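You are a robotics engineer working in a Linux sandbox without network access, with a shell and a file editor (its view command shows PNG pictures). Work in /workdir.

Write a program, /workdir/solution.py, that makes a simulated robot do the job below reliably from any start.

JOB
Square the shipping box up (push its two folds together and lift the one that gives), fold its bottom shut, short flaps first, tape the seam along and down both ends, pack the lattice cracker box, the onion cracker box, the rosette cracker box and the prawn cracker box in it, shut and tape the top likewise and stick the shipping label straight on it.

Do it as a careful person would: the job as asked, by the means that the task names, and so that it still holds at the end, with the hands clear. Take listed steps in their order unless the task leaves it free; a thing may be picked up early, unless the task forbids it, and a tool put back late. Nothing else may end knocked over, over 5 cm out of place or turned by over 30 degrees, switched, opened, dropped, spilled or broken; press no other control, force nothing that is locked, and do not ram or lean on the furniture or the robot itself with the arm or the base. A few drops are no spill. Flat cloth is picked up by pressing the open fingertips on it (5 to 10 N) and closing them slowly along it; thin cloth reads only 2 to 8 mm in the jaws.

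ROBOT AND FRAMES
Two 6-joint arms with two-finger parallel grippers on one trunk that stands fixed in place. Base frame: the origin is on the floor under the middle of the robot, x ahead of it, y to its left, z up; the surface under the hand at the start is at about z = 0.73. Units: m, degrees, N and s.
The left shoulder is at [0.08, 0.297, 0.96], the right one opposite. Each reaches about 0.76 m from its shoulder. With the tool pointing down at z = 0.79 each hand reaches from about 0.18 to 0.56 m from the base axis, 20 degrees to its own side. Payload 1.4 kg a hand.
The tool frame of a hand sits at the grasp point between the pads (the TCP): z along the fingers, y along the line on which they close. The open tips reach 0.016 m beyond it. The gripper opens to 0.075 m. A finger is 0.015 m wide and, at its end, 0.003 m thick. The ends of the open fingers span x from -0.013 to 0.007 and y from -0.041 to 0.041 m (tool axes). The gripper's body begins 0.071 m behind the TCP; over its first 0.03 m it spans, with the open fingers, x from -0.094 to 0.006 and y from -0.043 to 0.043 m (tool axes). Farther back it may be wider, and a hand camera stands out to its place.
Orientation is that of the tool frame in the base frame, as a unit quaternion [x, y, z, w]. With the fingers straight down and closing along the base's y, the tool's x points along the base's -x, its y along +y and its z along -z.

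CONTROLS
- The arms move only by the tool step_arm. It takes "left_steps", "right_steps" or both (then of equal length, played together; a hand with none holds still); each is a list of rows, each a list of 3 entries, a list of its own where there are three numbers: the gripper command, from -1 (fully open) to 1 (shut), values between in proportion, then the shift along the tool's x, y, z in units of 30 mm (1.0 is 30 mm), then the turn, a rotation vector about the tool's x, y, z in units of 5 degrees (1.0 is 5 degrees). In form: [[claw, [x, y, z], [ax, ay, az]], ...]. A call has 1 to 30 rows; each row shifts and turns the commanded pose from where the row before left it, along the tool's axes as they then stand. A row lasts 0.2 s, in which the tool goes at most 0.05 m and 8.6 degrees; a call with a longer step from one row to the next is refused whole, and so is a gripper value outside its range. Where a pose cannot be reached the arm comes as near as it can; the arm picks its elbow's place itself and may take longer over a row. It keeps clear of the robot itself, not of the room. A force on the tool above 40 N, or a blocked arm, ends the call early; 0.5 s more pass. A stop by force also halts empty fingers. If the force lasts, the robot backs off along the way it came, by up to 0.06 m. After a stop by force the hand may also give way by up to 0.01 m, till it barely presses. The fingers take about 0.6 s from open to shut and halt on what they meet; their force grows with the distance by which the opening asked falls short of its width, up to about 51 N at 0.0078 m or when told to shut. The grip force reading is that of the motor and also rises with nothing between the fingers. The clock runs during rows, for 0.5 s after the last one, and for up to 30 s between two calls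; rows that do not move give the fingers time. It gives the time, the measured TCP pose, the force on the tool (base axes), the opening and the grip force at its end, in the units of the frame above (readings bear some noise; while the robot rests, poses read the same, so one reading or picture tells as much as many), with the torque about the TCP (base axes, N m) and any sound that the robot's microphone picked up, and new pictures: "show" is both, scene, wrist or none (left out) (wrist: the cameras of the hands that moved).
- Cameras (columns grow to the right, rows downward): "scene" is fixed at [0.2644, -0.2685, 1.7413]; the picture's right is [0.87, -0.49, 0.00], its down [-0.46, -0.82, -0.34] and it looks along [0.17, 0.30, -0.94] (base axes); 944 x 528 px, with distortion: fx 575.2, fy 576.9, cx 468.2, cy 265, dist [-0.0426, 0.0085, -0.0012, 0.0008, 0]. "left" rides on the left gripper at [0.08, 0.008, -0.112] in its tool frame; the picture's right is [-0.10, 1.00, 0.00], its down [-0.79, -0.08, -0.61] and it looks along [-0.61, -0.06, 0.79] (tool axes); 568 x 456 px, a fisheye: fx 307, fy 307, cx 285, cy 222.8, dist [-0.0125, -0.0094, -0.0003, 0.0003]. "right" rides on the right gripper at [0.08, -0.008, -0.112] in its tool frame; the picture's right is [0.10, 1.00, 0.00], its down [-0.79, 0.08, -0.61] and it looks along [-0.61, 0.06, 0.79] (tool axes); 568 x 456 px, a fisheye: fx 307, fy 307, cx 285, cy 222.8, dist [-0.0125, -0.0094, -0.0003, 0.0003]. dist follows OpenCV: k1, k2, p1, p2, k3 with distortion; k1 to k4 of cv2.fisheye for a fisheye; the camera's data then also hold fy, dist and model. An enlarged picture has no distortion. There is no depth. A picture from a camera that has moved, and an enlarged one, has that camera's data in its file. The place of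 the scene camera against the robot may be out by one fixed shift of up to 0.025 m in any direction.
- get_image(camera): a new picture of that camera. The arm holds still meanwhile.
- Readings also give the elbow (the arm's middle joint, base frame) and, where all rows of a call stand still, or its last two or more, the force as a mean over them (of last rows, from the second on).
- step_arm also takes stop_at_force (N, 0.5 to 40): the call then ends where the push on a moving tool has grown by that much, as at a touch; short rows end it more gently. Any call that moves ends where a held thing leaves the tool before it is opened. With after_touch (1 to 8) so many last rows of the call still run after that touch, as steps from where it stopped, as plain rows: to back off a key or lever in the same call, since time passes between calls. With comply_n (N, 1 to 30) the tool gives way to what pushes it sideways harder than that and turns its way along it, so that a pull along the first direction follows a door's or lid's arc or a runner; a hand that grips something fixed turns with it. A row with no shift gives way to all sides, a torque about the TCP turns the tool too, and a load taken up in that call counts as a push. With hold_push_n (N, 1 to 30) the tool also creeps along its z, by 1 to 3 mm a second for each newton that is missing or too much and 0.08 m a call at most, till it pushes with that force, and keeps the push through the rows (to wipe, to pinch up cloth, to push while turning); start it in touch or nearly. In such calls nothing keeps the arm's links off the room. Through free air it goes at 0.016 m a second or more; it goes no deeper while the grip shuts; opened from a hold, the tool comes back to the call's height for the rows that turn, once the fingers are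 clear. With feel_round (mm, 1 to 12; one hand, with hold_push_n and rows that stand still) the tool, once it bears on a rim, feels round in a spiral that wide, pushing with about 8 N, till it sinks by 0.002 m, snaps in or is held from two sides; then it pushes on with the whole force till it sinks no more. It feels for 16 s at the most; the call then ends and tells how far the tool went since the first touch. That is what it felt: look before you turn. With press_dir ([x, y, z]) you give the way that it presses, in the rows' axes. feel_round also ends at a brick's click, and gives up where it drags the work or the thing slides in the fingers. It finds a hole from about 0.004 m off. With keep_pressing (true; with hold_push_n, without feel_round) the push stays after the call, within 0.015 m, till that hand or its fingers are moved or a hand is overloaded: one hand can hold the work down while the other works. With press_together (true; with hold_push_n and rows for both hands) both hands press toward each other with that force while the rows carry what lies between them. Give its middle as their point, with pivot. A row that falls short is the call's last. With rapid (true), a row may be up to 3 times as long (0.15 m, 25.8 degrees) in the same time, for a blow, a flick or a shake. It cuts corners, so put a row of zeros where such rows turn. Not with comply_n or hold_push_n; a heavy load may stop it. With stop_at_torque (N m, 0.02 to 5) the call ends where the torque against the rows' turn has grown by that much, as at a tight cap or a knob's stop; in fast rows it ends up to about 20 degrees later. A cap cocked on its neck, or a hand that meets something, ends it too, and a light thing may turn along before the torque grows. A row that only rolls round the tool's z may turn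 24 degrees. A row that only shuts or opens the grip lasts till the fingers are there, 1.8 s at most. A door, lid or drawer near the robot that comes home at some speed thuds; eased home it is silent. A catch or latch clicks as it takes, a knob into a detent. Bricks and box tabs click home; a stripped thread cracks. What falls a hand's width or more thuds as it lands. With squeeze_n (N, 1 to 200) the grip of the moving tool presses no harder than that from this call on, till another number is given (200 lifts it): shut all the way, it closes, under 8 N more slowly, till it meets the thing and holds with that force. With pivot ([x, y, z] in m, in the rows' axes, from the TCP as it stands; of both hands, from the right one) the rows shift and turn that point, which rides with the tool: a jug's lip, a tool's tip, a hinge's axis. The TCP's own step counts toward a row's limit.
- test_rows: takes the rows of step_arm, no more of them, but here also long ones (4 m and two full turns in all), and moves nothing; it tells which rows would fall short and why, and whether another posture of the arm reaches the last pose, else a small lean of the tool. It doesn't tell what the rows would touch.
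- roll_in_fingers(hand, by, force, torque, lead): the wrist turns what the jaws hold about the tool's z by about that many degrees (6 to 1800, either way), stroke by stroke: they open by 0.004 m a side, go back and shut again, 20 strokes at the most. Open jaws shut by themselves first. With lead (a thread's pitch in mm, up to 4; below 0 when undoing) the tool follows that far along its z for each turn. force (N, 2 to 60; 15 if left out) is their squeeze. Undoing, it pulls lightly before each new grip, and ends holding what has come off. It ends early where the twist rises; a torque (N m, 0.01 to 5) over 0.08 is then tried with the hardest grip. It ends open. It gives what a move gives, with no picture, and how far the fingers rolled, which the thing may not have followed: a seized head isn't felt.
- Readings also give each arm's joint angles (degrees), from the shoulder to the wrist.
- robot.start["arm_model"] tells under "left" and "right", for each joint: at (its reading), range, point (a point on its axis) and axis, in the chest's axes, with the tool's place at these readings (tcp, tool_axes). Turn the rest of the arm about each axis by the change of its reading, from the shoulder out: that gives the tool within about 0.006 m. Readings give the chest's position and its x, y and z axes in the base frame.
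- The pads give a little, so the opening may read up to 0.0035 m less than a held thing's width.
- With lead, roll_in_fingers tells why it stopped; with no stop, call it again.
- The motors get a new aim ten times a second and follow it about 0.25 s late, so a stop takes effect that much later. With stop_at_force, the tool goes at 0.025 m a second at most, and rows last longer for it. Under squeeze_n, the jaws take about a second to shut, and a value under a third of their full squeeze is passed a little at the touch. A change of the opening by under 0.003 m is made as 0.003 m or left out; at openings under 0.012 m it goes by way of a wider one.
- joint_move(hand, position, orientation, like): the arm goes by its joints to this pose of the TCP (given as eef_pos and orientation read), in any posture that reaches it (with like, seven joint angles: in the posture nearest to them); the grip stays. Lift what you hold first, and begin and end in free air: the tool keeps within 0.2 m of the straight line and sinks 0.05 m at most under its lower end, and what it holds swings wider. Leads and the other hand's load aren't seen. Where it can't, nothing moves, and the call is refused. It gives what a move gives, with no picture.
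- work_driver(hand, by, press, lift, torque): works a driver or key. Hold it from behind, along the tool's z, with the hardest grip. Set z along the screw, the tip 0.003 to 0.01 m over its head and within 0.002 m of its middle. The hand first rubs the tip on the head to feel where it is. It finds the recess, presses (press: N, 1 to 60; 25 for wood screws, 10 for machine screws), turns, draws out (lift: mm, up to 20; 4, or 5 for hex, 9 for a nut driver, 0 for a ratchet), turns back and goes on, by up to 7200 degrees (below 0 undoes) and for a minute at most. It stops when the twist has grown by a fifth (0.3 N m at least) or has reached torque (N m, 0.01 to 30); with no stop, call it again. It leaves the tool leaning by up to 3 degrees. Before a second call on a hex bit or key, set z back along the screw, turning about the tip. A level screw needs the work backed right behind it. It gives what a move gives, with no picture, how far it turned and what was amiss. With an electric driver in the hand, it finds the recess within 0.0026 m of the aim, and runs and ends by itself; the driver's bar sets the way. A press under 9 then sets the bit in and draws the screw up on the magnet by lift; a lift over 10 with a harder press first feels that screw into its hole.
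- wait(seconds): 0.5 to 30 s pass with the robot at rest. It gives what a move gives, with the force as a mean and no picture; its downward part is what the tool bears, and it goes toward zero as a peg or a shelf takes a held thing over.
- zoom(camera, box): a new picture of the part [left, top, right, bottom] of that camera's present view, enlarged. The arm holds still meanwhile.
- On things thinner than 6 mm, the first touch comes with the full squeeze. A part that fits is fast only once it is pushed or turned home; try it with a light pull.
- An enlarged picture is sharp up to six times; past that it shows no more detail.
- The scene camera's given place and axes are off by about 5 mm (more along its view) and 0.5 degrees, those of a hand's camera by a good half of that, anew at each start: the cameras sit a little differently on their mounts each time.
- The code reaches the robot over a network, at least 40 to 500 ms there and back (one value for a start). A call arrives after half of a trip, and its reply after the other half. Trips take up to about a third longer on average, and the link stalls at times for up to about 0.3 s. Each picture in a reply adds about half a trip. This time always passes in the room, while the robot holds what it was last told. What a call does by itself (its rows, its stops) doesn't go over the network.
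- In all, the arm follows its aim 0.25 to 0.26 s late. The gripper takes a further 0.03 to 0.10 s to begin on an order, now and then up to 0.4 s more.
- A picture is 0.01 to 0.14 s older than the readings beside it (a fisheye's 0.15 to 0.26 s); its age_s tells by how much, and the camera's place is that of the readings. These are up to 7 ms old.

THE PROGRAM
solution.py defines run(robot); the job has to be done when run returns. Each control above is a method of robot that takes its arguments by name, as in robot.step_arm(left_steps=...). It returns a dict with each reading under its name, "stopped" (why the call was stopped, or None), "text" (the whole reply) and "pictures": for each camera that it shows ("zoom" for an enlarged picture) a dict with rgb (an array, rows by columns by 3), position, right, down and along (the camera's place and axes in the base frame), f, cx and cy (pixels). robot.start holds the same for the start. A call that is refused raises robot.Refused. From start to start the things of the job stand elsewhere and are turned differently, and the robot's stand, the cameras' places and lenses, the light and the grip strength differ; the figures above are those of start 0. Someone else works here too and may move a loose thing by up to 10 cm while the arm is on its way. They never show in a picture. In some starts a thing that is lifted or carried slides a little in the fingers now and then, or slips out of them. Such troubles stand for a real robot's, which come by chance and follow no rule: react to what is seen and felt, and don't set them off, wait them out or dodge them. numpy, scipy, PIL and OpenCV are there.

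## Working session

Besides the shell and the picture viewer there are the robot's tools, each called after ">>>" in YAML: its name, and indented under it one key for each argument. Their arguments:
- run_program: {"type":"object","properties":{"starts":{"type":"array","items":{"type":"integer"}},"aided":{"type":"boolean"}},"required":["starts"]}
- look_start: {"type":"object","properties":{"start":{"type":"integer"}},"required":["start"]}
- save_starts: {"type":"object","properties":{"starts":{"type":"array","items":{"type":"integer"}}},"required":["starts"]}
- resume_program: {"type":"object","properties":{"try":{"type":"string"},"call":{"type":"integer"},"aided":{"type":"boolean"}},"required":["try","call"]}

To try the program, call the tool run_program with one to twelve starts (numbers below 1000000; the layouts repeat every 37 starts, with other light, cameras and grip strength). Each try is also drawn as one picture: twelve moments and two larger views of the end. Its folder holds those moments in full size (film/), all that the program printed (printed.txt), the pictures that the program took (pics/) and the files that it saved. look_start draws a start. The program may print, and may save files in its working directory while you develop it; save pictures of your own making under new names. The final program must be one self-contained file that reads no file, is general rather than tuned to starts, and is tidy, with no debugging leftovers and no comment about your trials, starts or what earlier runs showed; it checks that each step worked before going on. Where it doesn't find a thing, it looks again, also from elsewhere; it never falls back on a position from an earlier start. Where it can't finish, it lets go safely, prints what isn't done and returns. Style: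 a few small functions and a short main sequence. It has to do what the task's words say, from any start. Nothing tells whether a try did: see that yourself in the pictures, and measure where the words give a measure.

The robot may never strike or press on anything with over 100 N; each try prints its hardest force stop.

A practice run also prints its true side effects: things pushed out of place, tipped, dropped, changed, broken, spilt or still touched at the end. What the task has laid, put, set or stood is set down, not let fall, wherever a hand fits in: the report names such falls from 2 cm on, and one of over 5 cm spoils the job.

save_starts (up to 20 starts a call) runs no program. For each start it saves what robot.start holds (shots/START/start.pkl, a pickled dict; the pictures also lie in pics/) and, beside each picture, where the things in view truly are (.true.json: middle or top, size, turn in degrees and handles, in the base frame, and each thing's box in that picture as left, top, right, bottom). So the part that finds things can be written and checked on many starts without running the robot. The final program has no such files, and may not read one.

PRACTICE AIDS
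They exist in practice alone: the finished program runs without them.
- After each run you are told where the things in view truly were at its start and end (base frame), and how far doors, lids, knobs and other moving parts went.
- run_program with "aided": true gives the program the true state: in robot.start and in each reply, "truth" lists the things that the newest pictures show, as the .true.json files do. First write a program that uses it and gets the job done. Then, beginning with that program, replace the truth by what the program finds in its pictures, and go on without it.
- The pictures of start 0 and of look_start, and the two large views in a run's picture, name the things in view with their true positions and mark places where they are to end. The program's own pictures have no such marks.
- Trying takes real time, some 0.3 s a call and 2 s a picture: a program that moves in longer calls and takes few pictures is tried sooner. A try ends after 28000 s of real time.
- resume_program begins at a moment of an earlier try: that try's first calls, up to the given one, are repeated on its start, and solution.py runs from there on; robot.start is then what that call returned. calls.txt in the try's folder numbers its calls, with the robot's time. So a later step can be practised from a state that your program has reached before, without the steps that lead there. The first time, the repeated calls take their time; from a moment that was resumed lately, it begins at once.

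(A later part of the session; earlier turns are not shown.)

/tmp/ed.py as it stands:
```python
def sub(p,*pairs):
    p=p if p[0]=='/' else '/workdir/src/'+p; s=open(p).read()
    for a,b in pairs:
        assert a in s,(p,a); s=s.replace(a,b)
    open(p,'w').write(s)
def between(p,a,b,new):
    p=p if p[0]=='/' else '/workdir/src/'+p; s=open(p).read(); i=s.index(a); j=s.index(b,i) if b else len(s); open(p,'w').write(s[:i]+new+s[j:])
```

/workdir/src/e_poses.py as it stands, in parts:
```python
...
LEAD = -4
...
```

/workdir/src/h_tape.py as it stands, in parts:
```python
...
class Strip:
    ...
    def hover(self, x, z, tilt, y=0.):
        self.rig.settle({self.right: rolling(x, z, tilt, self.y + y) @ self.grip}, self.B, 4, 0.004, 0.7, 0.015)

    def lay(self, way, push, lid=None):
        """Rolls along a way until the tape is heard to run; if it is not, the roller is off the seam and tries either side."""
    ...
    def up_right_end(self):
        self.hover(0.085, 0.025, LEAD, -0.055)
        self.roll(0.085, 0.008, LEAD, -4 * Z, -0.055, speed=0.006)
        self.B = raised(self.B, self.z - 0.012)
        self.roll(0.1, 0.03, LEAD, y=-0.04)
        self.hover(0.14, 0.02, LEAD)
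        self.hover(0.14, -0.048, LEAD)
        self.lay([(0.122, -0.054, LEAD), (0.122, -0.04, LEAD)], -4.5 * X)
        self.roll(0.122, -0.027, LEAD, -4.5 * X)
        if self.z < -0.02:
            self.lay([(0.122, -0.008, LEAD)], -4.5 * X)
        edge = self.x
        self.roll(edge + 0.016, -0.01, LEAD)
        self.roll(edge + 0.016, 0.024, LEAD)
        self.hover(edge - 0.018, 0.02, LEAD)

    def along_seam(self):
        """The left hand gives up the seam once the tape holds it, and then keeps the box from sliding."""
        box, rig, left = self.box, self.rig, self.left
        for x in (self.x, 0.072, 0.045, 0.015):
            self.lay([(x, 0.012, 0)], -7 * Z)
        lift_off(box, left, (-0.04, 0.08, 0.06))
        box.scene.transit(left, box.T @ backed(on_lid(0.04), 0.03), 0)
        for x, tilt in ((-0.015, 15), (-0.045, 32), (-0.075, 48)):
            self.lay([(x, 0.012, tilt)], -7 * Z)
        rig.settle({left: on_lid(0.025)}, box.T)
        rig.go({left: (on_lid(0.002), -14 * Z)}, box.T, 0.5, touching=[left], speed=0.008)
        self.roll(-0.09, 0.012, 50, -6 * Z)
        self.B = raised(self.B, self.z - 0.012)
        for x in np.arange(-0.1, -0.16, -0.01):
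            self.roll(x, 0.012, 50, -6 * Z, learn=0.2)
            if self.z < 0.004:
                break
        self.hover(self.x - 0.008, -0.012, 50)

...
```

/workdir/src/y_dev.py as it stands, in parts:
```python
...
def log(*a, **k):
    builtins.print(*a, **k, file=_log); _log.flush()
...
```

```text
truly, at the end (base frame, m): shipping box middle [0.467, -0.099, 0.732], turned -112.0 degrees; lattice cracker box middle [0.28, 0.081, 0.749], turned 32.0 degrees; shipping box inside top [0.425, -0.083, 0.813], turned -112.0 degrees; onion cracker box middle [0.288, 0.245, 0.749], turned 170.0 degrees; rosette cracker box middle [0.404, 0.083, 0.749], turned 160.0 degrees; prawn cracker box middle [0.385, 0.21, 0.749], turned -86.0 degrees; shipping label middle [0.494, 0.203, 0.805], turned -71.0 degrees; shipping box left wall middle [0.478, -0.071, 0.738], turned to 2.0 degrees (shut 90.0, open 0.0); shipping box right wall middle [0.396, -0.276, 0.735], turned to 2.0 degrees (shut 90.0, open 0.0); shipping box left bottom flap middle [0.397, -0.039, 0.738], turned to 0.2 degrees (shut 90.0, open 0.0); shipping box back wall middle [0.407, -0.248, 0.741], turned to 178.0 degrees (shut 90.0, open 0.0); shipping box right top flap middle [0.477, -0.308, 0.735], turned to -0.0 degrees (shut 90.0, open 0.0); shipping box left top flap middle [0.559, -0.104, 0.738], turned to 0.1 degrees (shut 90.0, open 0.0); shipping box right bottom flap middle [0.315, -0.243, 0.735], turned to 0.2 degrees (shut 90.0, open 0.0); shipping box front bottom flap middle [0.382, -0.065, 0.732], turned to 0.1 degrees (shut 90.0, open 0.0); shipping box back top flap middle [0.492, -0.282, 0.741], turned to 0.4 degrees (shut 90.0, open 0.0)
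truly, parts that move: shipping box left bottom flap turns from 90 (shut) to 0 (open) degrees: 0 at the start, 0 to 0.4 on the way, 0.2 at the end; shipping box front bottom flap turns from 90 (shut) to 0 (open) degrees: 0 at the start, 0 to 0.2 on the way, 0.1 at the end; shipping box left wall turns from 90 (shut) to 0 (open) degrees: 2 at the start, 2 to 2 on the way, 2 at the end; shipping box left top flap turns from 90 (shut) to 0 (open) degrees: 0 at the start, 0 to 0.1 on the way, 0.1 at the end; shipping box front top flap turns from 90 (shut) to 0 (open) degrees: 0 at the start, 0 to 0.2 on the way, 0.1 at the end; shipping box back bottom flap turns from 90 (shut) to 0 (open) degrees: 0 at the start, 0 to 0.2 on the way, 0.2 at the end; shipping box back wall turns from 90 (shut) to 0 (open) degrees: 178 at the start, 178 to 178 on the way, 178 at the end; shipping box back top flap turns from 90 (shut) to 0 (open) degrees: 0 at the start, 0 to 0.5 on the way, 0.4 at the end

start 20: the program ran to its end; ended at 821 s after 528 calls; force stops 0; side effects: order gun is still touched; picture: runs/113_start20/film.png
truly, at the start (base frame, m): shipping box middle [0.45, -0.088, 0.732], turned -90.0 degrees; lattice cracker box middle [0.336, 0.149, 0.749], turned 98.0 degrees; shipping box inside top [0.405, -0.088, 0.813], turned -90.0 degrees; onion cracker box middle [0.337, 0.321, 0.749], turned -89.0 degrees; rosette cracker box middle [0.441, 0.157, 0.749], turned -12.0 degrees; prawn cracker box middle [0.487, 0.296, 0.749], turned -108.0 degrees; shipping label middle [0.575, 0.162, 0.805], turned -90.0 degrees; shipping box left bottom flap middle [0.363, -0.058, 0.738], turned to 0.0 degrees (shut 90.0, open 0.0); shipping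 box front bottom flap middle [0.359, -0.088, 0.732], turned to 0.0 degrees (shut 90.0, open 0.0); shipping box left wall middle [0.45, -0.058, 0.738], turned to 2.0 degrees (shut 90.0, open 0.0); shipping box back bottom flap middle [0.359, -0.248, 0.741], turned to 0.0 degrees (shut 90.0, open 0.0); shipping box left top flap middle [0.537, -0.058, 0.738], turned to 0.0 degrees (shut 90.0, open 0.0); shipping box front top flap middle [0.541, -0.088, 0.732], turned to 0.0 degrees (shut 90.0, open 0.0); shipping box back wall middle [0.45, -0.248, 0.741], turned to 178.0 degrees (shut 90.0, open 0.0); label feeder middle [0.601, 0.162, 0.767], turned -90.0 degrees; shipping box back top flap middle [0.541, -0.248, 0.741], turned to 0.0 degrees (shut 90.0, open 0.0)
truly, at the end (base frame, m): shipping box middle [0.375, -0.047, 0.861], turned -43.0 degrees; lattice cracker box middle [0.336, 0.149, 0.749], turned 98.0 degrees; shipping box inside top [0.431, 0.013, 0.906], turned -43.0 degrees; onion cracker box middle [0.337, 0.321, 0.749], turned -89.0 degrees; rosette cracker box middle [0.439, 0.167, 0.749], turned -6.0 degrees; prawn cracker box middle [0.487, 0.296, 0.749], turned -108.0 degrees; shipping label middle [0.575, 0.162, 0.805], turned -90.0 degrees; red tape gun middle [0.584, -0.126, 1.087], turned 174.0 degrees; shipping box right bottom flap middle [0.486, -0.037, 0.906], turned to 93.0 degrees (shut 90.0, open 0.0); shipping box left wall middle [0.352, 0.087, 0.861], turned to 87.6 degrees (shut 90.0, open 0.0); shipping box back bottom flap middle [0.469, 0.044, 0.937], turned to 52.9 degrees (shut 90.0, open 0.0); shipping box front bottom flap middle [0.376, -0.046, 0.953], turned to 1.9 degrees (shut 90.0, open 0.0); shipping box right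 wall middle [0.515, -0.066, 0.861], turned to 87.6 degrees (shut 90.0, open 0.0); shipping box left bottom flap middle [0.38, 0.058, 0.908], turned to 90.6 degrees (shut 90.0, open 0.0); shipping box left top flap middle [0.352, 0.087, 0.774], turned to -0.1 degrees (shut 90.0, open 0.0); shipping box back wall middle [0.492, 0.068, 0.861], turned to 92.4 degrees (shut 90.0, open 0.0)
truly, parts that move: shipping box left bottom flap turns from 90 (shut) to 0 (open) degrees: 0 at the start, -3.2 to 166.6 on the way, 90.6 at the end; shipping box front bottom flap turns from 90 (shut) to 0 (open) degrees: 0 at the start, -3.1 to 16 on the way, 1.9 at the end; shipping box left wall turns from 90 (shut) to 0 (open) degrees: 2 at the start, 2 to 112.5 on the way, 87.6 at the end; shipping box back bottom flap turns from 90 (shut) to 0 (open) degrees: 0 at the start, -6.4 to 90.4 on the way, 52.9 at the end; shipping box left top flap turns from 90 (shut) to 0 (open) degrees: 0 at the start, -1.3 to 1.3 on the way, -0.1 at the end; shipping box front top flap turns from 90 (shut) to 0 (open) degrees: 0 at the start, -21.1 to 6.8 on the way, -6.1 at the end; shipping box back wall turns from 90 (shut) to 0 (open) degrees: 178 at the start, 67.5 to 178 on the way, 92.4 at the end; shipping box back top flap turns from 90 (shut) to 0 (open) degrees: 0 at the start, -0.4 to 2.7 on the way, 0.3 at the end

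start 24: the program ran to its end; ended at 268 s after 159 calls; force stops 0; side effects: order carton left bottom is still touched; order carton front bottom is still touched; picture: runs/113_start24/film.png
truly, at the start (base frame, m): shipping box middle [0.43, -0.069, 0.732], turned -87.0 degrees; lattice cracker box middle [0.296, 0.176, 0.749], turned 96.0 degrees; shipping box inside top [0.386, -0.072, 0.813], turned -87.0 degrees; onion cracker box middle [0.336, 0.31, 0.749], turned -164.0 degrees; rosette cracker box middle [0.468, 0.149, 0.749], turned -148.0 degrees; prawn cracker box middle [0.454, 0.305, 0.749], turned 139.0 degrees; shipping label middle [0.568, 0.172, 0.805], turned -90.0 degrees; shipping box left bottom flap middle [0.341, -0.044, 0.738], turned to 0.0 degrees (shut 90.0, open 0.0); shipping box front bottom flap middle [0.339, -0.075, 0.732], turned to 0.0 degrees (shut 90.0, open 0.0); shipping box left wall middle [0.429, -0.039, 0.738], turned to 2.0 degrees (shut 90.0, open 0.0); shipping box back bottom flap middle [0.349, -0.234, 0.741], turned to 0.0 degrees (shut 90.0, open 0.0); shipping box left top flap middle [0.516, -0.034, 0.738], turned to 0.0 degrees (shut 90.0, open 0.0); shipping box right bottom flap middle [0.354, -0.264, 0.735], turned to -0.0 degrees (shut 90.0, open 0.0); shipping box back wall middle [0.44, -0.229, 0.741], turned to 178.0 degrees (shut 90.0, open 0.0); shipping box front top flap middle [0.522, -0.064, 0.732], turned to 0.0 degrees (shut 90.0, open 0.0); shipping box right wall middle [0.442, -0.259, 0.735], turned to 2.0 degrees (shut 90.0, open 0.0)
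truly, at the end (base frame, m): shipping box middle [0.351, -0.103, 0.866], turned -95.0 degrees; lattice cracker box middle [0.296, 0.176, 0.749], turned 96.0 degrees; shipping box inside top [0.431, -0.111, 0.913], turned -95.0 degrees; onion cracker box middle [0.336, 0.31, 0.749], turned -164.0 degrees; rosette cracker box middle [0.468, 0.149, 0.749], turned -148.0 degrees; prawn cracker box middle [0.454, 0.305, 0.749], turned 139.0 degrees; shipping label middle [0.568, 0.172, 0.805], turned -90.0 degrees; shipping box left bottom flap middle [0.357, -0.075, 0.954], turned to 1.1 degrees (shut 90.0, open 0.0); shipping box front bottom flap middle [0.348, -0.105, 0.958], turned to -0.8 degrees (shut 90.0, open 0.0); shipping box right bottom flap middle [0.335, -0.294, 0.95], turned to -0.1 degrees (shut 90.0, open 0.0); shipping box left wall middle [0.361, -0.074, 0.867], turned to 2.0 degrees (shut 90.0, open 0.0); shipping box back bottom flap middle [0.344, -0.265, 0.955], turned to 0.4 degrees (shut 90.0, open 0.0); shipping box right wall middle [0.338, -0.293, 0.863], turned to 2.0 degrees (shut 90.0, open 0.0); shipping box back wall middle [0.347, -0.263, 0.864], turned to 178.0 degrees (shut 90.0, open 0.0); shipping box left top flap middle [0.364, -0.072, 0.78], turned to -0.9 degrees (shut 90.0, open 0.0); shipping box front top flap middle [0.355, -0.101, 0.775], turned to 0.6 degrees (shut 90.0, open 0.0)
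truly, parts that move: shipping box left bottom flap turns from 90 (shut) to 0 (open) degrees: 0 at the start, 0 to 1.6 on the way, 1.1 at the end; shipping box front bottom flap turns from 90 (shut) to 0 (open) degrees: 0 at the start, -0.8 to 0.5 on the way, -0.8 at the end; shipping box left wall turns from 90 (shut) to 0 (open) degrees: 2 at the start, 2 to 40.6 on the way, 2 at the end; shipping box back bottom flap turns from 90 (shut) to 0 (open) degrees: 0 at the start, -5.4 to 1.6 on the way, 0.4 at the end; shipping box left top flap turns from 90 (shut) to 0 (open) degrees: 0 at the start, -1.1 to 0 on the way, -0.9 at the end; shipping box right bottom flap turns from 90 (shut) to 0 (open) degrees: -0 at the start, -0.1 to -0 on the way, -0.1 at the end; shipping box back wall turns from 90 (shut) to 0 (open) degrees: 178 at the start, 139.4 to 178 on the way, 178 at the end; shipping box front top flap turns from 90 (shut) to 0 (open) degrees: 0 at the start, 0 to 1.3 on the way, 0.6 at the end

start 26: the program ran to its end; ended at 827 s after 463 calls; force stops 0; side effects: onion cracker box was let fall 5 cm into its place; picture: runs/113_start26/film.png
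truly, at the start (base frame, m): shipping box middle [0.524, -0.074, 0.732], turned -98.0 degrees; lattice cracker box middle [0.313, 0.102, 0.749], turned -12.0 degrees; shipping box inside top [0.48, -0.068, 0.813], turned -98.0 degrees; onion cracker box middle [0.451, 0.174, 0.749], turned -14.0 degrees; rosette cracker box middle [0.451, 0.093, 0.749], turned 0.0 degrees; prawn cracker box middle [0.442, 0.286, 0.749], turned 80.0 degrees; shipping label middle [0.575, 0.162, 0.805], turned -90.0 degrees; shipping box front bottom flap middle [0.434, -0.062, 0.732], turned to 0.0 degrees (shut 90.0, open 0.0); shipping box left bottom flap middle [0.442, -0.032, 0.738], turned to 0.0 degrees (shut 90.0, open 0.0); shipping box back bottom flap middle [0.412, -0.22, 0.741], turned to 0.0 degrees (shut 90.0, open 0.0); shipping box left wall middle [0.529, -0.044, 0.738], turned to 2.0 degrees (shut 90.0, open 0.0); shipping box back wall middle [0.502, -0.233, 0.741], turned to 178.0 degrees (shut 90.0, open 0.0); label feeder middle [0.601, 0.162, 0.767], turned -90.0 degrees; shipping box left top flap middle [0.615, -0.056, 0.738], turned to 0.0 degrees (shut 90.0, open 0.0); shipping box front top flap middle [0.615, -0.087, 0.732], turned to 0.0 degrees (shut 90.0, open 0.0); shipping box back top flap middle [0.593, -0.245, 0.741], turned to 0.0 degrees (shut 90.0, open 0.0)
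truly, at the end (base frame, m): shipping box middle [0.309, -0.077, 0.782], turned 93.0 degrees; lattice cracker box middle [0.313, 0.102, 0.749], turned -12.0 degrees; shipping box inside top [0.391, -0.073, 0.738], turned 93.0 degrees; onion cracker box middle [0.468, 0.085, 0.81], turned -86.0 degrees; rosette cracker box middle [0.45, 0.104, 0.749], turned 7.0 degrees; prawn cracker box middle [0.442, 0.286, 0.749], turned 80.0 degrees; shipping label middle [0.575, 0.162, 0.805], turned -90.0 degrees; shipping box left top flap middle [0.397, -0.187, 0.87], turned to 0.5 degrees (shut 90.0, open 0.0); shipping box front top flap middle [0.31, -0.077, 0.874], turned to 1.0 degrees (shut 90.0, open 0.0); shipping box left wall middle [0.397, -0.188, 0.782], turned to 91.9 degrees (shut 90.0, open 0.0); shipping box right top flap middle [0.385, 0.035, 0.87], turned to 1.2 degrees (shut 90.0, open 0.0); shipping box left bottom flap middle [0.396, -0.147, 0.736], turned to 89.9 degrees (shut 90.0, open 0.0); shipping box front bottom flap middle [0.35, -0.075, 0.732], turned to 90.2 degrees (shut 90.0, open 0.0); shipping box back top flap middle [0.474, -0.074, 0.874], turned to -1.1 degrees (shut 90.0, open 0.0); shipping box right wall middle [0.386, 0.036, 0.782], turned to 91.9 degrees (shut 90.0, open 0.0); red tape gun middle [0.459, -0.596, 0.759], turned 28.0 degrees
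truly, parts that move: shipping box front bottom flap turns from 90 (shut) to 0 (open) degrees: 0 at the start, -2.4 to 90.4 on the way, 90.2 at the end; shipping box left bottom flap turns from 90 (shut) to 0 (open) degrees: 0 at the start, -1.7 to 164.5 on the way, 89.9 at the end; shipping box back bottom flap turns from 90 (shut) to 0 (open) degrees: 0 at the start, -5 to 90.3 on the way, 90.1 at the end; shipping box left wall turns from 90 (shut) to 0 (open) degrees: 2 at the start, 2 to 108.9 on the way, 91.9 at the end; shipping box back wall turns from 90 (shut) to 0 (open) degrees: 178 at the start, 71.1 to 178 on the way, 88.1 at the end; shipping box left top flap turns from 90 (shut) to 0 (open) degrees: 0 at the start, -1.1 to 1.4 on the way, 0.5 at the end; shipping box front top flap turns from 90 (shut) to 0 (open) degrees: 0 at the start, -4.1 to 6.4 on the way, 1 at the end; shipping box back top flap turns from 90 (shut) to 0 (open) degrees: 0 at the start, -1.7 to 3.9 on the way, -1.1 at the end

start 27: the program ran to its end; ended at 862 s after 569 calls; force stops 1, the hardest at 40 N; side effects: order gun is still touched; picture: runs/113_start27/film.png
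truly, at the start (base frame, m): shipping box middle [0.428, -0.077, 0.732], turned -100.0 degrees; lattice cracker box middle [0.361, 0.133, 0.749], turned -108.0 degrees; shipping box inside top [0.384, -0.068, 0.813], turned -100.0 degrees; onion cracker box middle [0.306, 0.369, 0.749], turned 89.0 degrees; rosette cracker box middle [0.488, 0.204, 0.749], turned -7.0 degrees; prawn cracker box middle [0.442, 0.325, 0.749], turned 55.0 degrees; shipping label middle [0.594, 0.14, 0.805], turned -79.0 degrees; shipping box left bottom flap middle [0.347, -0.031, 0.738], turned to 0.0 degrees (shut 90.0, open 0.0); shipping box front bottom flap middle [0.338, -0.06, 0.732], turned to 0.0 degrees (shut 90.0, open 0.0); shipping box back bottom flap middle [0.309, -0.217, 0.741], turned to 0.0 degrees (shut 90.0, open 0.0); shipping box left wall middle [0.433, -0.047, 0.738], turned to 2.0 degrees (shut 90.0, open 0.0); shipping box back wall middle [0.399, -0.234, 0.741], turned to 178.0 degrees (shut 90.0, open 0.0); shipping box left top flap middle [0.519, -0.063, 0.738], turned to 0.0 degrees (shut 90.0, open 0.0); shipping box front top flap middle [0.517, -0.093, 0.732], turned to 0.0 degrees (shut 90.0, open 0.0); shipping box back top flap middle [0.488, -0.25, 0.741], turned to 0.0 degrees (shut 90.0, open 0.0); label feeder middle [0.619, 0.145, 0.767], turned -79.0 degrees
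truly, at the end (base frame, m): shipping box middle [0.3, -0.136, 0.861], turned -38.0 degrees; lattice cracker box middle [0.361, 0.133, 0.749], turned -108.0 degrees; shipping box inside top [0.35, -0.072, 0.906], turned -38.0 degrees; onion cracker box middle [0.306, 0.369, 0.749], turned 89.0 degrees; rosette cracker box middle [0.488, 0.204, 0.749], turned -7.0 degrees; prawn cracker box middle [0.442, 0.325, 0.749], turned 55.0 degrees; shipping label middle [0.594, 0.14, 0.805], turned -79.0 degrees; red tape gun middle [0.502, -0.189, 1.092], turned -179.0 degrees; shipping box right bottom flap middle [0.403, -0.115, 0.908], turned to 90.7 degrees (shut 90.0, open 0.0); shipping box left wall middle [0.26, -0.001, 0.861], turned to 91.9 degrees (shut 90.0, open 0.0); shipping box left bottom flap middle [0.293, -0.025, 0.908], turned to 89.7 degrees (shut 90.0, open 0.0); shipping box back wall middle [0.397, -0.004, 0.861], turned to 88.1 degrees (shut 90.0, open 0.0); shipping box right wall middle [0.436, -0.139, 0.861], turned to 91.9 degrees (shut 90.0, open 0.0); shipping box back bottom flap middle [0.371, -0.036, 0.912], turned to 89.6 degrees (shut 90.0, open 0.0); shipping box front bottom flap middle [0.325, -0.104, 0.912], turned to 90.0 degrees (shut 90.0, open 0.0); shipping box left top flap middle [0.26, -0.001, 0.774], turned to -0.7 degrees (shut 90.0, open 0.0)
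truly, parts that move: shipping box left bottom flap turns from 90 (shut) to 0 (open) degrees: 0 at the start, -3.9 to 168 on the way, 89.7 at the end; shipping box front bottom flap turns from 90 (shut) to 0 (open) degrees: 0 at the start, -3.1 to 90.3 on the way, 90 at the end; shipping box back bottom flap turns from 90 (shut) to 0 (open) degrees: 0 at the start, -6.8 to 90.3 on the way, 89.6 at the end; shipping box left wall turns from 90 (shut) to 0 (open) degrees: 2 at the start, 2 to 111.2 on the way, 91.9 at the end; shipping box back wall turns from 90 (shut) to 0 (open) degrees: 178 at the start, 68.8 to 178 on the way, 88.1 at the end; shipping box left top flap turns from 90 (shut) to 0 (open) degrees: 0 at the start, -1 to 0 on the way, -0.7 at the end; shipping box front top flap turns from 90 (shut) to 0 (open) degrees: 0 at the start, -2.3 to 3.3 on the way, 0.1 at the end; shipping box back top flap turns from 90 (shut) to 0 (open) degrees: 0 at the start, -1.3 to 3.4 on the way, 0.3 at the end
```

```bash
cd /workdir; cat > dev/s.sh <<'E'
#!/bin/bash
# s.sh RUN: step reached, troubles, stops
cd /workdir/runs; for d in $1_start*; do echo "--- ${d#*start}: $(grep -o '^== [0-9]* [a-z_]* #[0-9]*' $d/log.txt | tail -1) stops $(grep -o ' STOP ' $d/log.txt | wc -l) short $(grep -o ' SHORT ' $d/log.txt | wc -l) thud $(grep -o 'thud' $d/log.txt | wc -l)"; grep -E 'Trouble|EXC|FAILED|label_in' $d/log.txt | cut -c1-${W:-170}; done
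E
chmod +x dev/s.sh; dev/s.sh 113
```

```text
--- 12: == 5 tape_seam #341 stops 0 short 0 thud 0
 #394 Trouble: the tape does not run <rip> inhand 3 -8,0,-7 88 <snap>
 #441 Trouble: the tape does not run inhand 3 -8,0,-8 86
 #488 Trouble: the tape does not run inhand 2 -7,1,-8 88
 #536 Trouble: the tape does not run inhand 1 -7,1,-9 91
 #585 Trouble: the tape does not run
 #588 EXC Trouble('the tape does not hold the seam') tape_seam:1888
--- 13: == 5 tape_seam #290 stops 0 short 0 thud 1
 #332 Trouble: the tape does not run inhand 3 2,-0,-1 90
 #382 Trouble: the tape does not run <rip> inhand 3 0,-1,-2 90 <snap>
 #432 Trouble: the tape does not run inhand 2 -2,-1,-2 84 <snap>
 #492 Trouble: the tape does not run inhand 1 -4,-1,-1 87
 #548 Trouble: the tape does not run
 #551 EXC Trouble('the tape does not hold the seam') tape_seam:1888
--- 17: == 5 tape_seam #306 stops 0 short 0 thud 0
 #351 Trouble: the tape does not run inhand 5 -3,0,-6 85
 #400 Trouble: the tape does not run <rip> inhand 4 -3,0,-7 87 <snap>
 #449 Trouble: the tape does not run <rip> inhand 3 -4,0,-7 86 <snap>
 #498 Trouble: the tape does not run <rip> inhand 2 -5,0,-8 86 <snap>
 #546 Trouble: the tape does not run
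 #549 EXC Trouble('the tape does not hold the seam') tape_seam:1888
--- 19: == 1 unfold #76 stops 2 short 0 thud 1
 #297 EXC Trouble('the flat box would not open') unfold:1550
--- 20: == 5 tape_seam #294 stops 0 short 0 thud 0
 #339 Trouble: the tape does not run inhand 5 -2,-1,-4 92
 #386 Trouble: the tape does not run inhand 3 -4,-1,-5 90
 #432 Trouble: the tape does not run inhand 3 -4,-1,-6 89
 #478 Trouble: the tape does not run inhand 3 -4,-1,-6 88
 #524 Trouble: the tape does not run
 #527 EXC Trouble('the tape does not hold the seam') tape_seam:1888
--- 24: == 3 fold_short_flaps #141 stops 0 short 0 thud 0
 #158 fold_shor (0.417,-0.128,-92) mv0 37[-1,-5,-2,0] 21/9 T2[1,-0,-1,0] e68,55,-4/3 l0,0,-1 r-1,0,2 FAILED
 #158 EXC Trouble('the box is not where it should be') fold_short_flaps:1686 look:2233 look:1391
--- 26: == 7 pack #436 stops 1 short 0 thud 1
 #462 EXC Trouble('the onion was not found') pack:1993 stow:1971 still_held:1220 seek:1023
--- 27: == 5 tape_seam #290 stops 1 short 0 thud 0
 #336 Trouble: the tape does not run inhand 4 -4,-0,-3 90 <snap>
 #422 Trouble: the tape does not run inhand 4 -5,-0,-3 83 <snap>
 #471 Trouble: the tape does not run inhand 3 -5,-0,-4 91
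 #517 Trouble: the tape does not run inhand 3 -5,-0,-5 87
 #565 Trouble: the tape does not run
 #568 EXC Trouble('the tape does not hold the seam') tape_seam:1888
--- 76: == 5 tape_seam #285 stops 0 short 0 thud 0
 #329 Trouble: the tape does not run inhand 6 -2,-1,-5 86
 #375 Trouble: the tape does not run inhand 5 -2,-1,-6 89
 #425 Trouble: the tape does not run inhand 4 -3,-1,-7 86 <snap>
 #474 Trouble: the tape does not run inhand 2 -3,-1,-8 87 <snap>
 #523 Trouble: the tape does not run
 #526 EXC Trouble('the tape does not hold the seam') tape_seam:1888
--- 79: == 4 fold_long_flaps #235 stops 12 short 0 thud 0
 #266 EXC Trouble('the arms keep running into things') fold_long_flaps:1749 settle:431 go:2177 go:417 play:377 check:27
```

```bash
cd /workdir; for s in 76 12 17 13 20 26 27; do echo "--- $s"; grep -A1 '^== 5' runs/113_start$s/log.txt | tail -1 | sed 's/\[[lr] gap[^]]*\]//g' | tr -s ' ' | cut -c1-520; done
```

```text
--- 76
 #285 take r gun 8 gun -9,-3/-0; w22 True inhand 6 -2,-0,-5 90 inhand 6 -2,-0,-5 88 85,12y-53 98,37y-40 121,-65 121,-54 120,-49R 120,-33 120,-9R 132,4 136,33 <rip> 125,-19y-14 126,-24y-11S 129,-22 130,-26 136,-21y11 130,-36y-10 134,-32y-10 136,-34y-10 133,-32y15 137,-28y18 138,-28y20 138,-32y-16 134,-33y-19 135,-32y-21
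--- 12
 #341 take r gun 8 gun 15,-0/2; w22 True inhand 5 -6,0,-6 89 inhand 4 -5,0,-7 88 87,14y-51 99,34y-42 121,-63 121,-56 121,-46R 120,-31 120,-11R 132,4 136,32 126,-19y-12R 121,-17y-9R 109,-4 102,-3 96,1y10 95,1y11 95,-0y11 95,-2R 82,7 81,7 78,7 76,7 76,7 77,5y-9 77,6y-13 77,6y-13 75,4 73,3y7 73,2y8 74,5y-16 74,6y-20 74,6y-21
--- 17
 #306 take r gun 8 gun -18,-9/-2; w22 True inhand 5 -3,0,-6 91 inhand 5 -3,0,-6 85 86,12y-54 100,37y-42 118,-64 118,-53 118,-48R 118,-32R 117,-11R 129,3 134,33 <rip> 122,-19y-13S 124,-21y-9 127,-26 135,-19y10 133,-21y10 127,-36y-10 130,-33y-11 132,-34y-10 134,-27y16 134,-30y18 134,-27y19 135,-30y-16 133,-31y-19 133,-33y-19
--- 13
 #290 take r gun 8 gun -12,-7/-1; w22 True inhand 4 1,-0,-1 88 inhand 3 1,-0,-1 90 87,13y-53 97,35y-40 124,-64 124,-55 124,-47R 124,-34R 124,-13R 139,7 139,33 <rip> 130,-21y-14 130,-27y-12S 132,-22 135,-23y6 136,-23y8 133,-39y-12 137,-37y-10 138,-36y-9 137,-30y16 138,-30y18 138,-31y18 138,-35y-18 138,-34y-19 138,-34y-19
--- 20
 #294 take r gun 8 gun -4,-4/-1; w22 True inhand 6 -2,-0,-2 90 inhand 6 -3,-0,-3 92 82,4y-58 104,41y-41 122,-26 121,-13 121,-29 120,-46y12 117,-69y7 117,-72y6 117,-64y6 119,-25 118,-25y-5 118,-24y-6 118,-24y-8 118,-45y16 118,-38y19 119,-13y25 119,-3y26 118,-28y-9 117,-13y-14 117,-27y-17 117,-32y-19
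--- 26
 #284 take r gun 8 gun 15,3/-1; w22 True inhand -10 -4,1,-2 77 inhand -10 -4,2,-0 90 84,12y-58 99,37y-42 121,-52 121,-49 121,-44R 120,-29R 120,-8R 130,-1 136,31 109,19R 98,19 92,19 77,20y9R 47,20y10 46,20y9 39,20y15 39,19y16 39,19y17 40,20y7 40,19R 28,20 26,19 13,20y6R -18,19y9R -44,18y9R -74,16y7R -90,15y6R -97,11 -105,12R -115,12 -142,-10 -123,-11R -122,-30y10R -122,-43y12 -122,-48y11R -121,-59y8 -116,-53y7S -149,-54y5
--- 27
 #290 take r gun 8 gun 1,-1/-1; w22 True inhand 5 -3,-0,-2 92 inhand 5 -3,-0,-3 90 87,9y-55 101,36y-39 123,-63 124,-54 123,-46R 123,-33R 123,-12R 135,3 138,32 130,-13y-12R 124,-16y-9R 110,-4 104,-2 96,-1y9 96,0y9 95,0y10 95,1 94,1y-6 94,-0y-7 93,-1y11 93,-2y14 92,-2y14 93,0y-12 92,-2y-16 91,-2y-19
```

```bash
cd /tmp; cat > e1.py <<'E'
from ed import *
sub('h_tape.py',('''        self.hover(edge - 0.018, 0.02, LEAD)
''','''        self.hover(edge - 0.019, 0.02, LEAD)
        self.lay([(edge - 0.019, 0.012, 0)], -7 * Z)
'''),("for x in (self.x, 0.072, 0.045, 0.015):","for x in (0.072, 0.045, 0.015):"))
E
python3 e1.py; cd /workdir; echo 20; awk '/^== (3|4) /{p=1} /^== (5|10) /{p=0} p' runs/113_start20/log.txt | sed 's/\[[lr] gap[^]]*\]//g' | tr -s ' ' | cut -c1-170; echo 24; tail -n 9 runs/113_start24/log.txt | cut -c1-200; echo 79;  tail -n 3 runs/113_start79/log.txt | cut -c1-900; echo 19;  tail -n 28 runs/113_start19/log.txt | sed 's/\[[lr] gap[^]]*\]//g' | tr -s ' '| cut -c1-200
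```

```text
20
== 3 fold_short_flaps #140 t=268
 #144 take (0.414,-0.083,-69) mv0 38[-1,4,-2,0] 80 T38[0,-0,0,1] e3,-4,-0/-1 l-1,-0,-1 r-1,-0,1 spot (0.452,-0.040,-92) 14
 #156 fold_shor (0.409,-0.111,-92) mv13 36[-3,3,1,2] 72 T35[-3,-0,-1,1] e3,-2,-2/-1 l-1,-1,-0 r0,0,0 
 #167 square (0.440,-0.084,-92) mv7 66[-2,2,-3,1] 85 T64[-1,2,-2,1] e3,-5,-2/-1 l-1,-2,-3 r-1,2,0 
 #177 look (0.446,-0.051,-92) mv1 89[-2,30,-2,0] 81/30 T88[-1,33,-2,1] e2,-6,-2/-1 l-1,-1,-2 r-0,1,-1 
 #189 look (0.439,-0.064,-93) mv16 86[-3,93,-3,0] 85/80/82/85 T85[-1,154,-1,0] e4,-5,-0/-1 l-2,-2,-2 r-1,3,-0 
 #193 take (0.439,-0.062,-94) mv2 86[-3,90,-2,0] 78 T85[-1,153,-1,0] e4,-4,-0/-1 l-1,-3,-2 r-2,0,-1 
 #211 look (0.440,-0.078,-92) mv10 91[18,93,-2,-0] 79/49 T92[15,93,-1,0] e4,-4,-0/-1 l-0,0,-2 r-1,0,-2 
 #220 look (0.442,-0.072,-95) mv5 88[94,93,-3,0] 84/60/72/65 T88[95,93,-1,1] e3,-4,-0/-1 l-2,-4,-1 r-1,3,-1 
 #224 take (0.442,-0.074,-94) mv2 88[94,93,-2,0] 79 T88[95,93,-1,1] e3,-6,-0/-1 l0,0,1 r-2,2,-1 
 #236 fold_shor (0.438,-0.071,-95) mv5 88[93,93,-1,59] 60 T88[88,93,-1,60] e5,-4,-3/-1 l-2,-1,0 r1,1,-2 
== 4 fold_long_flaps #236 t=405 spot (0.464,-0.124,-40) 24
 #244 fold_long (0.452,-0.125,-43) mv10 88[93,94,-4,59] 77 T88[88,93,-1,59] e3,-5,-5/-1 l1,0,-1 r-0,-0,-1 
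 #277 fold_long (0.517,-0.048,-22) mv101 88[93,94,93,34] 11/63 T88[88,93,3,35] e3,-6,-0/-1 l-1,-1,0 r1,2,2 
 #294 fold_long (0.515,-0.054,-21) mv7 88[90,90,88,91] 63 T88[90,93,4,90] e3,-6,-0/-1 l2,-2,1 r-0,3,2 
24
 #120 prise (0.481,-0.146,-98) mv40 23[-0,0,0,-0] 20/83 T23[0,-0,0,0] e10,14,0/2 l-1,-3,-1 r-1,2,-1 
== 2 stand_up #120 t=214 spot (0.416,-0.076,-70) 14
 #125 stand_up (0.481,-0.147,-98) mv2 22[0,0,0,-1] 76 T23[0,-0,0,0] e11,13,-0/1 l-0,0,-2 r-1,-0,-0 
 #141 stand_up (0.415,-0.080,-70) mv4 38[-3,-3,0,2] 78 T37[0,-0,0,1] e9,13,-0/2 l-3,-1,-1 r0,1,-0 
== 3 fold_short_flaps #141 t=248
 #145 take (0.415,-0.080,-70) mv0 37[-1,-5,-2,0] 82 T37[0,-0,0,1] e9,13,-0/2 l-3,-2,-0 r0,0,-1  spot (0.452,-0.064,-92) 14
 #158 fold_shor (0.417,-0.128,-92) mv0 37[-1,-5,-2,0] 21/9 T2[1,-0,-1,0] e68,55,-4/3 l0,0,-1 r-1,0,2 FAILED
 #158 EXC Trouble('the box is not where it should be') fold_short_flaps:1686 look:2233 look:1391

79
 #244 fold_long (0.481,-0.132,-43) mv8 87[93,92,0,57] 64 T88[93,90,-0,57] e-2,13,-6/2 l0,-1,-2 r0,0,-0  STOP 255 in row 3 (left hand): the arm was blocked; the commanded pose  [r gap26/6 q1,1,0,-6,-2,1 f4] [l gap61/12 q3,-1,-2,-3,-8,0 f1] STOP 256 in row 6 (left hand): the arm was blocked; the commanded pose  [r gap30/6 q1,1,0,-7,-3,1 f4] [l gap66/14 q3,-2,-2,-3,-10,1 f2] STOP 257 in row 6 (left hand): the arm was blocked; the commanded pose  [r gap35/8 q1,1,-0,-7,-4,1 f4] [l gap66/15 q3,-1,-2,-3,-11,1 f3] STOP 258 in row 6 (left hand): the arm was blocked; the commanded pose  [r gap38/8 q1,1,-0,-8,-4,1 f4] [l gap66/14 q3,-1,-2,-3,-10,1 f1] STOP 259 in row 5 (left hand): the arm was blocked; the commanded pose  [r gap26/6 q1,1,0,-7,-2,1 f4] [l gap63/14 q3,-2,-1,-3,-10,3 f1] STOP 260 in row 6 (left hand): the arm was blocked; the commanded pose  [r gap28/6 q1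,1,0,-8,-1,1 f4] [l gap64/14 q
 #266 EXC Trouble('the arms keep running into things') fold_long_flaps:1749 settle:431 go:2177 go:417 play:377 check:27

19
 #127 slide (0.441,-0.202,-110) mv18 2[-0,0,-0,-0] 91 T2[0,0,0,0] e12,6,-0/1 l1,-1,-2 r-1,-0,1 
 #131 slide (0.445,-0.185,-110) mv10 2[-0,0,-0,-0] 93 T2[0,0,0,0] e12,5,-0/1 l1,-1,-2 r-1,-0,1 
 #135 slide (0.444,-0.185,-110) mv1 2[-0,0,-0,-0] 94 T2[0,0,0,0] e11,5,-0/1 l-1,0,-3 r0,-1,1 
 #140 prise (0.446,-0.184,-110) mv1 2[-0,0,-0,-0] 91 T2[0,0,0,0] e12,6,-0/1 l-2,-1,-2 r1,1,2 STOP 149 in row 8 (left hand): the force on the tool passed its limit a 
 #154 prise (0.433,-0.201,-110) mv21 3[0,0,-0,-0] 94/52 T2[0,0,-,0] e11,4,1/1 l-2,-2,-1 r1,1,1 spot (0.440,-0.184,-110) 9
 #161 prise (0.434,-0.200,-109) mv1 2[0,0,-0,0] 91 T2[0,0,0,0] e12,5,-0/1 l-1,0,-3 r1,1,1 
 #175 prise (0.403,-0.243,-102) mv53 3[0,0,-0,0] 93/10 T2[0,0,-,0] e12,4,1/1 l-2,-1,-1 r1,1,1 spot (0.440,-0.184,-108) 9
 #180 slide (0.402,-0.244,-102) mv1 2[-0,0,-0,-0] 93 T2[0,-,0,0] e11,3,-1/1 l-0,1,-4 r1,-1,2 
 #188 slide (0.437,-0.204,-110) mv20 2[-0,0,-0,-0] 93 T2[0,0,0,0] e12,5,-0/1 l0,-1,-2 r-0,-0,1 
 #192 slide (0.444,-0.185,-109) mv10 2[-0,0,-0,-0] 95 T2[0,0,-0,0] e12,6,-0/1 l1,-1,-2 r-1,-0,1 
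 #196 slide (0.443,-0.185,-109) mv1 2[-0,0,-0,-0] 96 T2[0,0,-0,0] e11,5,-0/1 l-1,0,-3 r1,-1,1 
 #201 prise (0.444,-0.185,-109) mv1 2[-0,0,-0,-0] 95 T2[0,0,-0,0] e12,6,-0/1 l-2,-1,-2 r0,2,1 
 #215 prise (0.447,-0.171,-112) mv14 3[0,0,-0,0] 97/43 T2[0,0,0,-] e11,4,1/1 l-2,-2,-2 r1,1,1 spot (0.440,-0.184,-110) 9
 #220 slide (0.446,-0.171,-112) mv1 2[0,0,-0,-0] 96 T2[0,0,0,0] e10,4,-0/1 l0,1,-3 r-0,-1,2 
 #227 slide (0.450,-0.188,-110) mv10 2[0,0,-0,-0] 93 T2[0,0,-0,0] e9,3,-0/1 l2,1,-2 
 #230 slide (0.449,-0.188,-110) mv5 2[0,0,-0,-0] 94 T2[0,0,-0,0] e9,3,-0/1 l2,1,-2 
 #234 slide (0.446,-0.187,-110) mv2 2[-0,0,-0,-0] 96 T2[0,0,-0,0] e9,4,-0/1 l2,1,-3 r0,-1,2 
 #238 slide (0.448,-0.187,-110) mv1 2[-0,0,-0,-0] 96 T2[0,0,-0,0] e11,4,-0/1 l0,1,-3 r-1,-1,1 
 #243 prise (0.449,-0.185,-110) mv2 2[-0,0,-0,-0] 92 T2[0,0,-0,0] e12,6,-0/1 l-2,-1,-2 r0,1,1 
 #257 prise (0.423,-0.236,-107) mv57 3[0,0,-0,0] 93/14 T2[0,0,-,0] e12,4,1/1 l-2,-1,-1 r1,1,1 spot (0.440,-0.184,-107) 9
 #262 slide (0.422,-0.237,-107) mv1 2[-0,0,-0,-0] 95 T2[0,-,0,0] e12,3,-1/1 l0,1,-3 r0,-1,2 
 #270 slide (0.443,-0.202,-109) mv19 2[0,0,-0,-0] 92 T2[0,0,-0,0] e12,5,-0/1 l0,-1,-2 r-1,-0,1 
 #274 slide (0.445,-0.186,-108) mv8 2[0,0,-0,-0] 95 T2[0,0,0,0] e12,5,-0/1 l1,-1,-2 r-1,-0,1 
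 #278 slide (0.443,-0.187,-108) mv2 2[-0,0,-0,-0] 94 T2[0,0,0,0] e11,5,-0/1 l-1,1,-3 r0,-1,1 
 #283 prise (0.444,-0.187,-108) mv0 2[-0,0,-0,-0] 96 T2[0,0,0,0] e11,5,-0/1 l-1,-0,-2 r1,2,1 
 #297 prise (0.448,-0.170,-111) mv18 3[-0,0,-0,0] 96/42 T2[0,0,0,-] e11,4,1/1 l-2,-2,-1 r1,1,1 
 #297 EXC Trouble('the flat box would not open') unfold:1550
```

```bash
cd /workdir; ls; wc -l src/*.py; cat dev/b.sh; cat dev/s.sh; cat dev/l.sh; cat dev/build.sh
```

```text
dev
lay.py
pics
runs
shots
solution.py
src
start0
   161 src/a_geometry.py
   292 src/b_arms.py
   331 src/c_vision.py
   239 src/d_scene.py
   111 src/e_poses.py
   161 src/e_things.py
   301 src/f_box.py
   162 src/g_fold.py
   131 src/h_tape.py
    59 src/i_flip.py
    51 src/j_pack.py
    72 src/k_label.py
    45 src/x_main.py
   158 src/y_dev.py
    16 src/z_main.py
  2290 total
#!/bin/bash
# b.sh LAST_STEP [RUN FIRST_STEP]: dev build
cd /workdir/src; { cat [a-x]_*.py y_dev.py; echo "LAST_STEP = $1"; if [ -n "$2" ]; then echo "RESUME = ('$2', $3)"; else echo "RESUME = None"; fi; echo "TRACE.update('$TRACE'.split())"; [ -n "$EXTRA" ] && cat $EXTRA; cat z_main.py; } > ../solution.py; python3 -c "import ast;ast.parse(open('../solution.py').read())"
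if [ -n "$2" ]; then python3 - "$2" "$3" <<'P'
import sys,glob,pickle
for r in sys.argv[1].split(','):
  for f in sorted(glob.glob(f'/workdir/runs/{r}_start*/state_{sys.argv[2]}.pkl')):
    t=pickle.load(open(f,'rb'))['t']; d=f.rsplit('/',1)[0]
    L=[(abs(float(l.split()[1])-t),int(l.split()[0])) for l in open(d+'/calls.txt') if l.split()[0].isdigit()]
    print(d.split('/')[-1],'call',min(L)[1],end='; ')
print()
P
fi
#!/bin/bash
# s.sh RUN: step reached, troubles, stops
cd /workdir/runs; for d in $1_start*; do echo "--- ${d#*start}: $(grep -o '^== [0-9]* [a-z_]* #[0-9]*' $d/log.txt | tail -1) stops $(grep -o ' STOP ' $d/log.txt | wc -l) short $(grep -o ' SHORT ' $d/log.txt | wc -l) thud $(grep -o 'thud' $d/log.txt | wc -l)"; grep -E 'Trouble|EXC|FAILED|label_in' $d/log.txt | cut -c1-${W:-170}; done
#!/bin/bash
# l.sh RUN [tail lines] [starts]
cd /workdir/runs; r=$1; n=${2:-12}; shift; shift
for d in ${r}_start*; do s=${d#*start}; if [ $# -gt 0 ] && [[ ! " $* " =~ " $s " ]]; then continue; fi; echo "--- $s"; tail -n $n $d/log.txt | cut -c1-${W:-230}; done
#!/bin/bash
# build.sh [dev files]: src/[a-x]_*.py + the given files -> solution.py
cd /workdir/src; cat [a-x]_*.py "$@" > ../solution.py; python3 -c "import ast;ast.parse(open('../solution.py').read())"
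```

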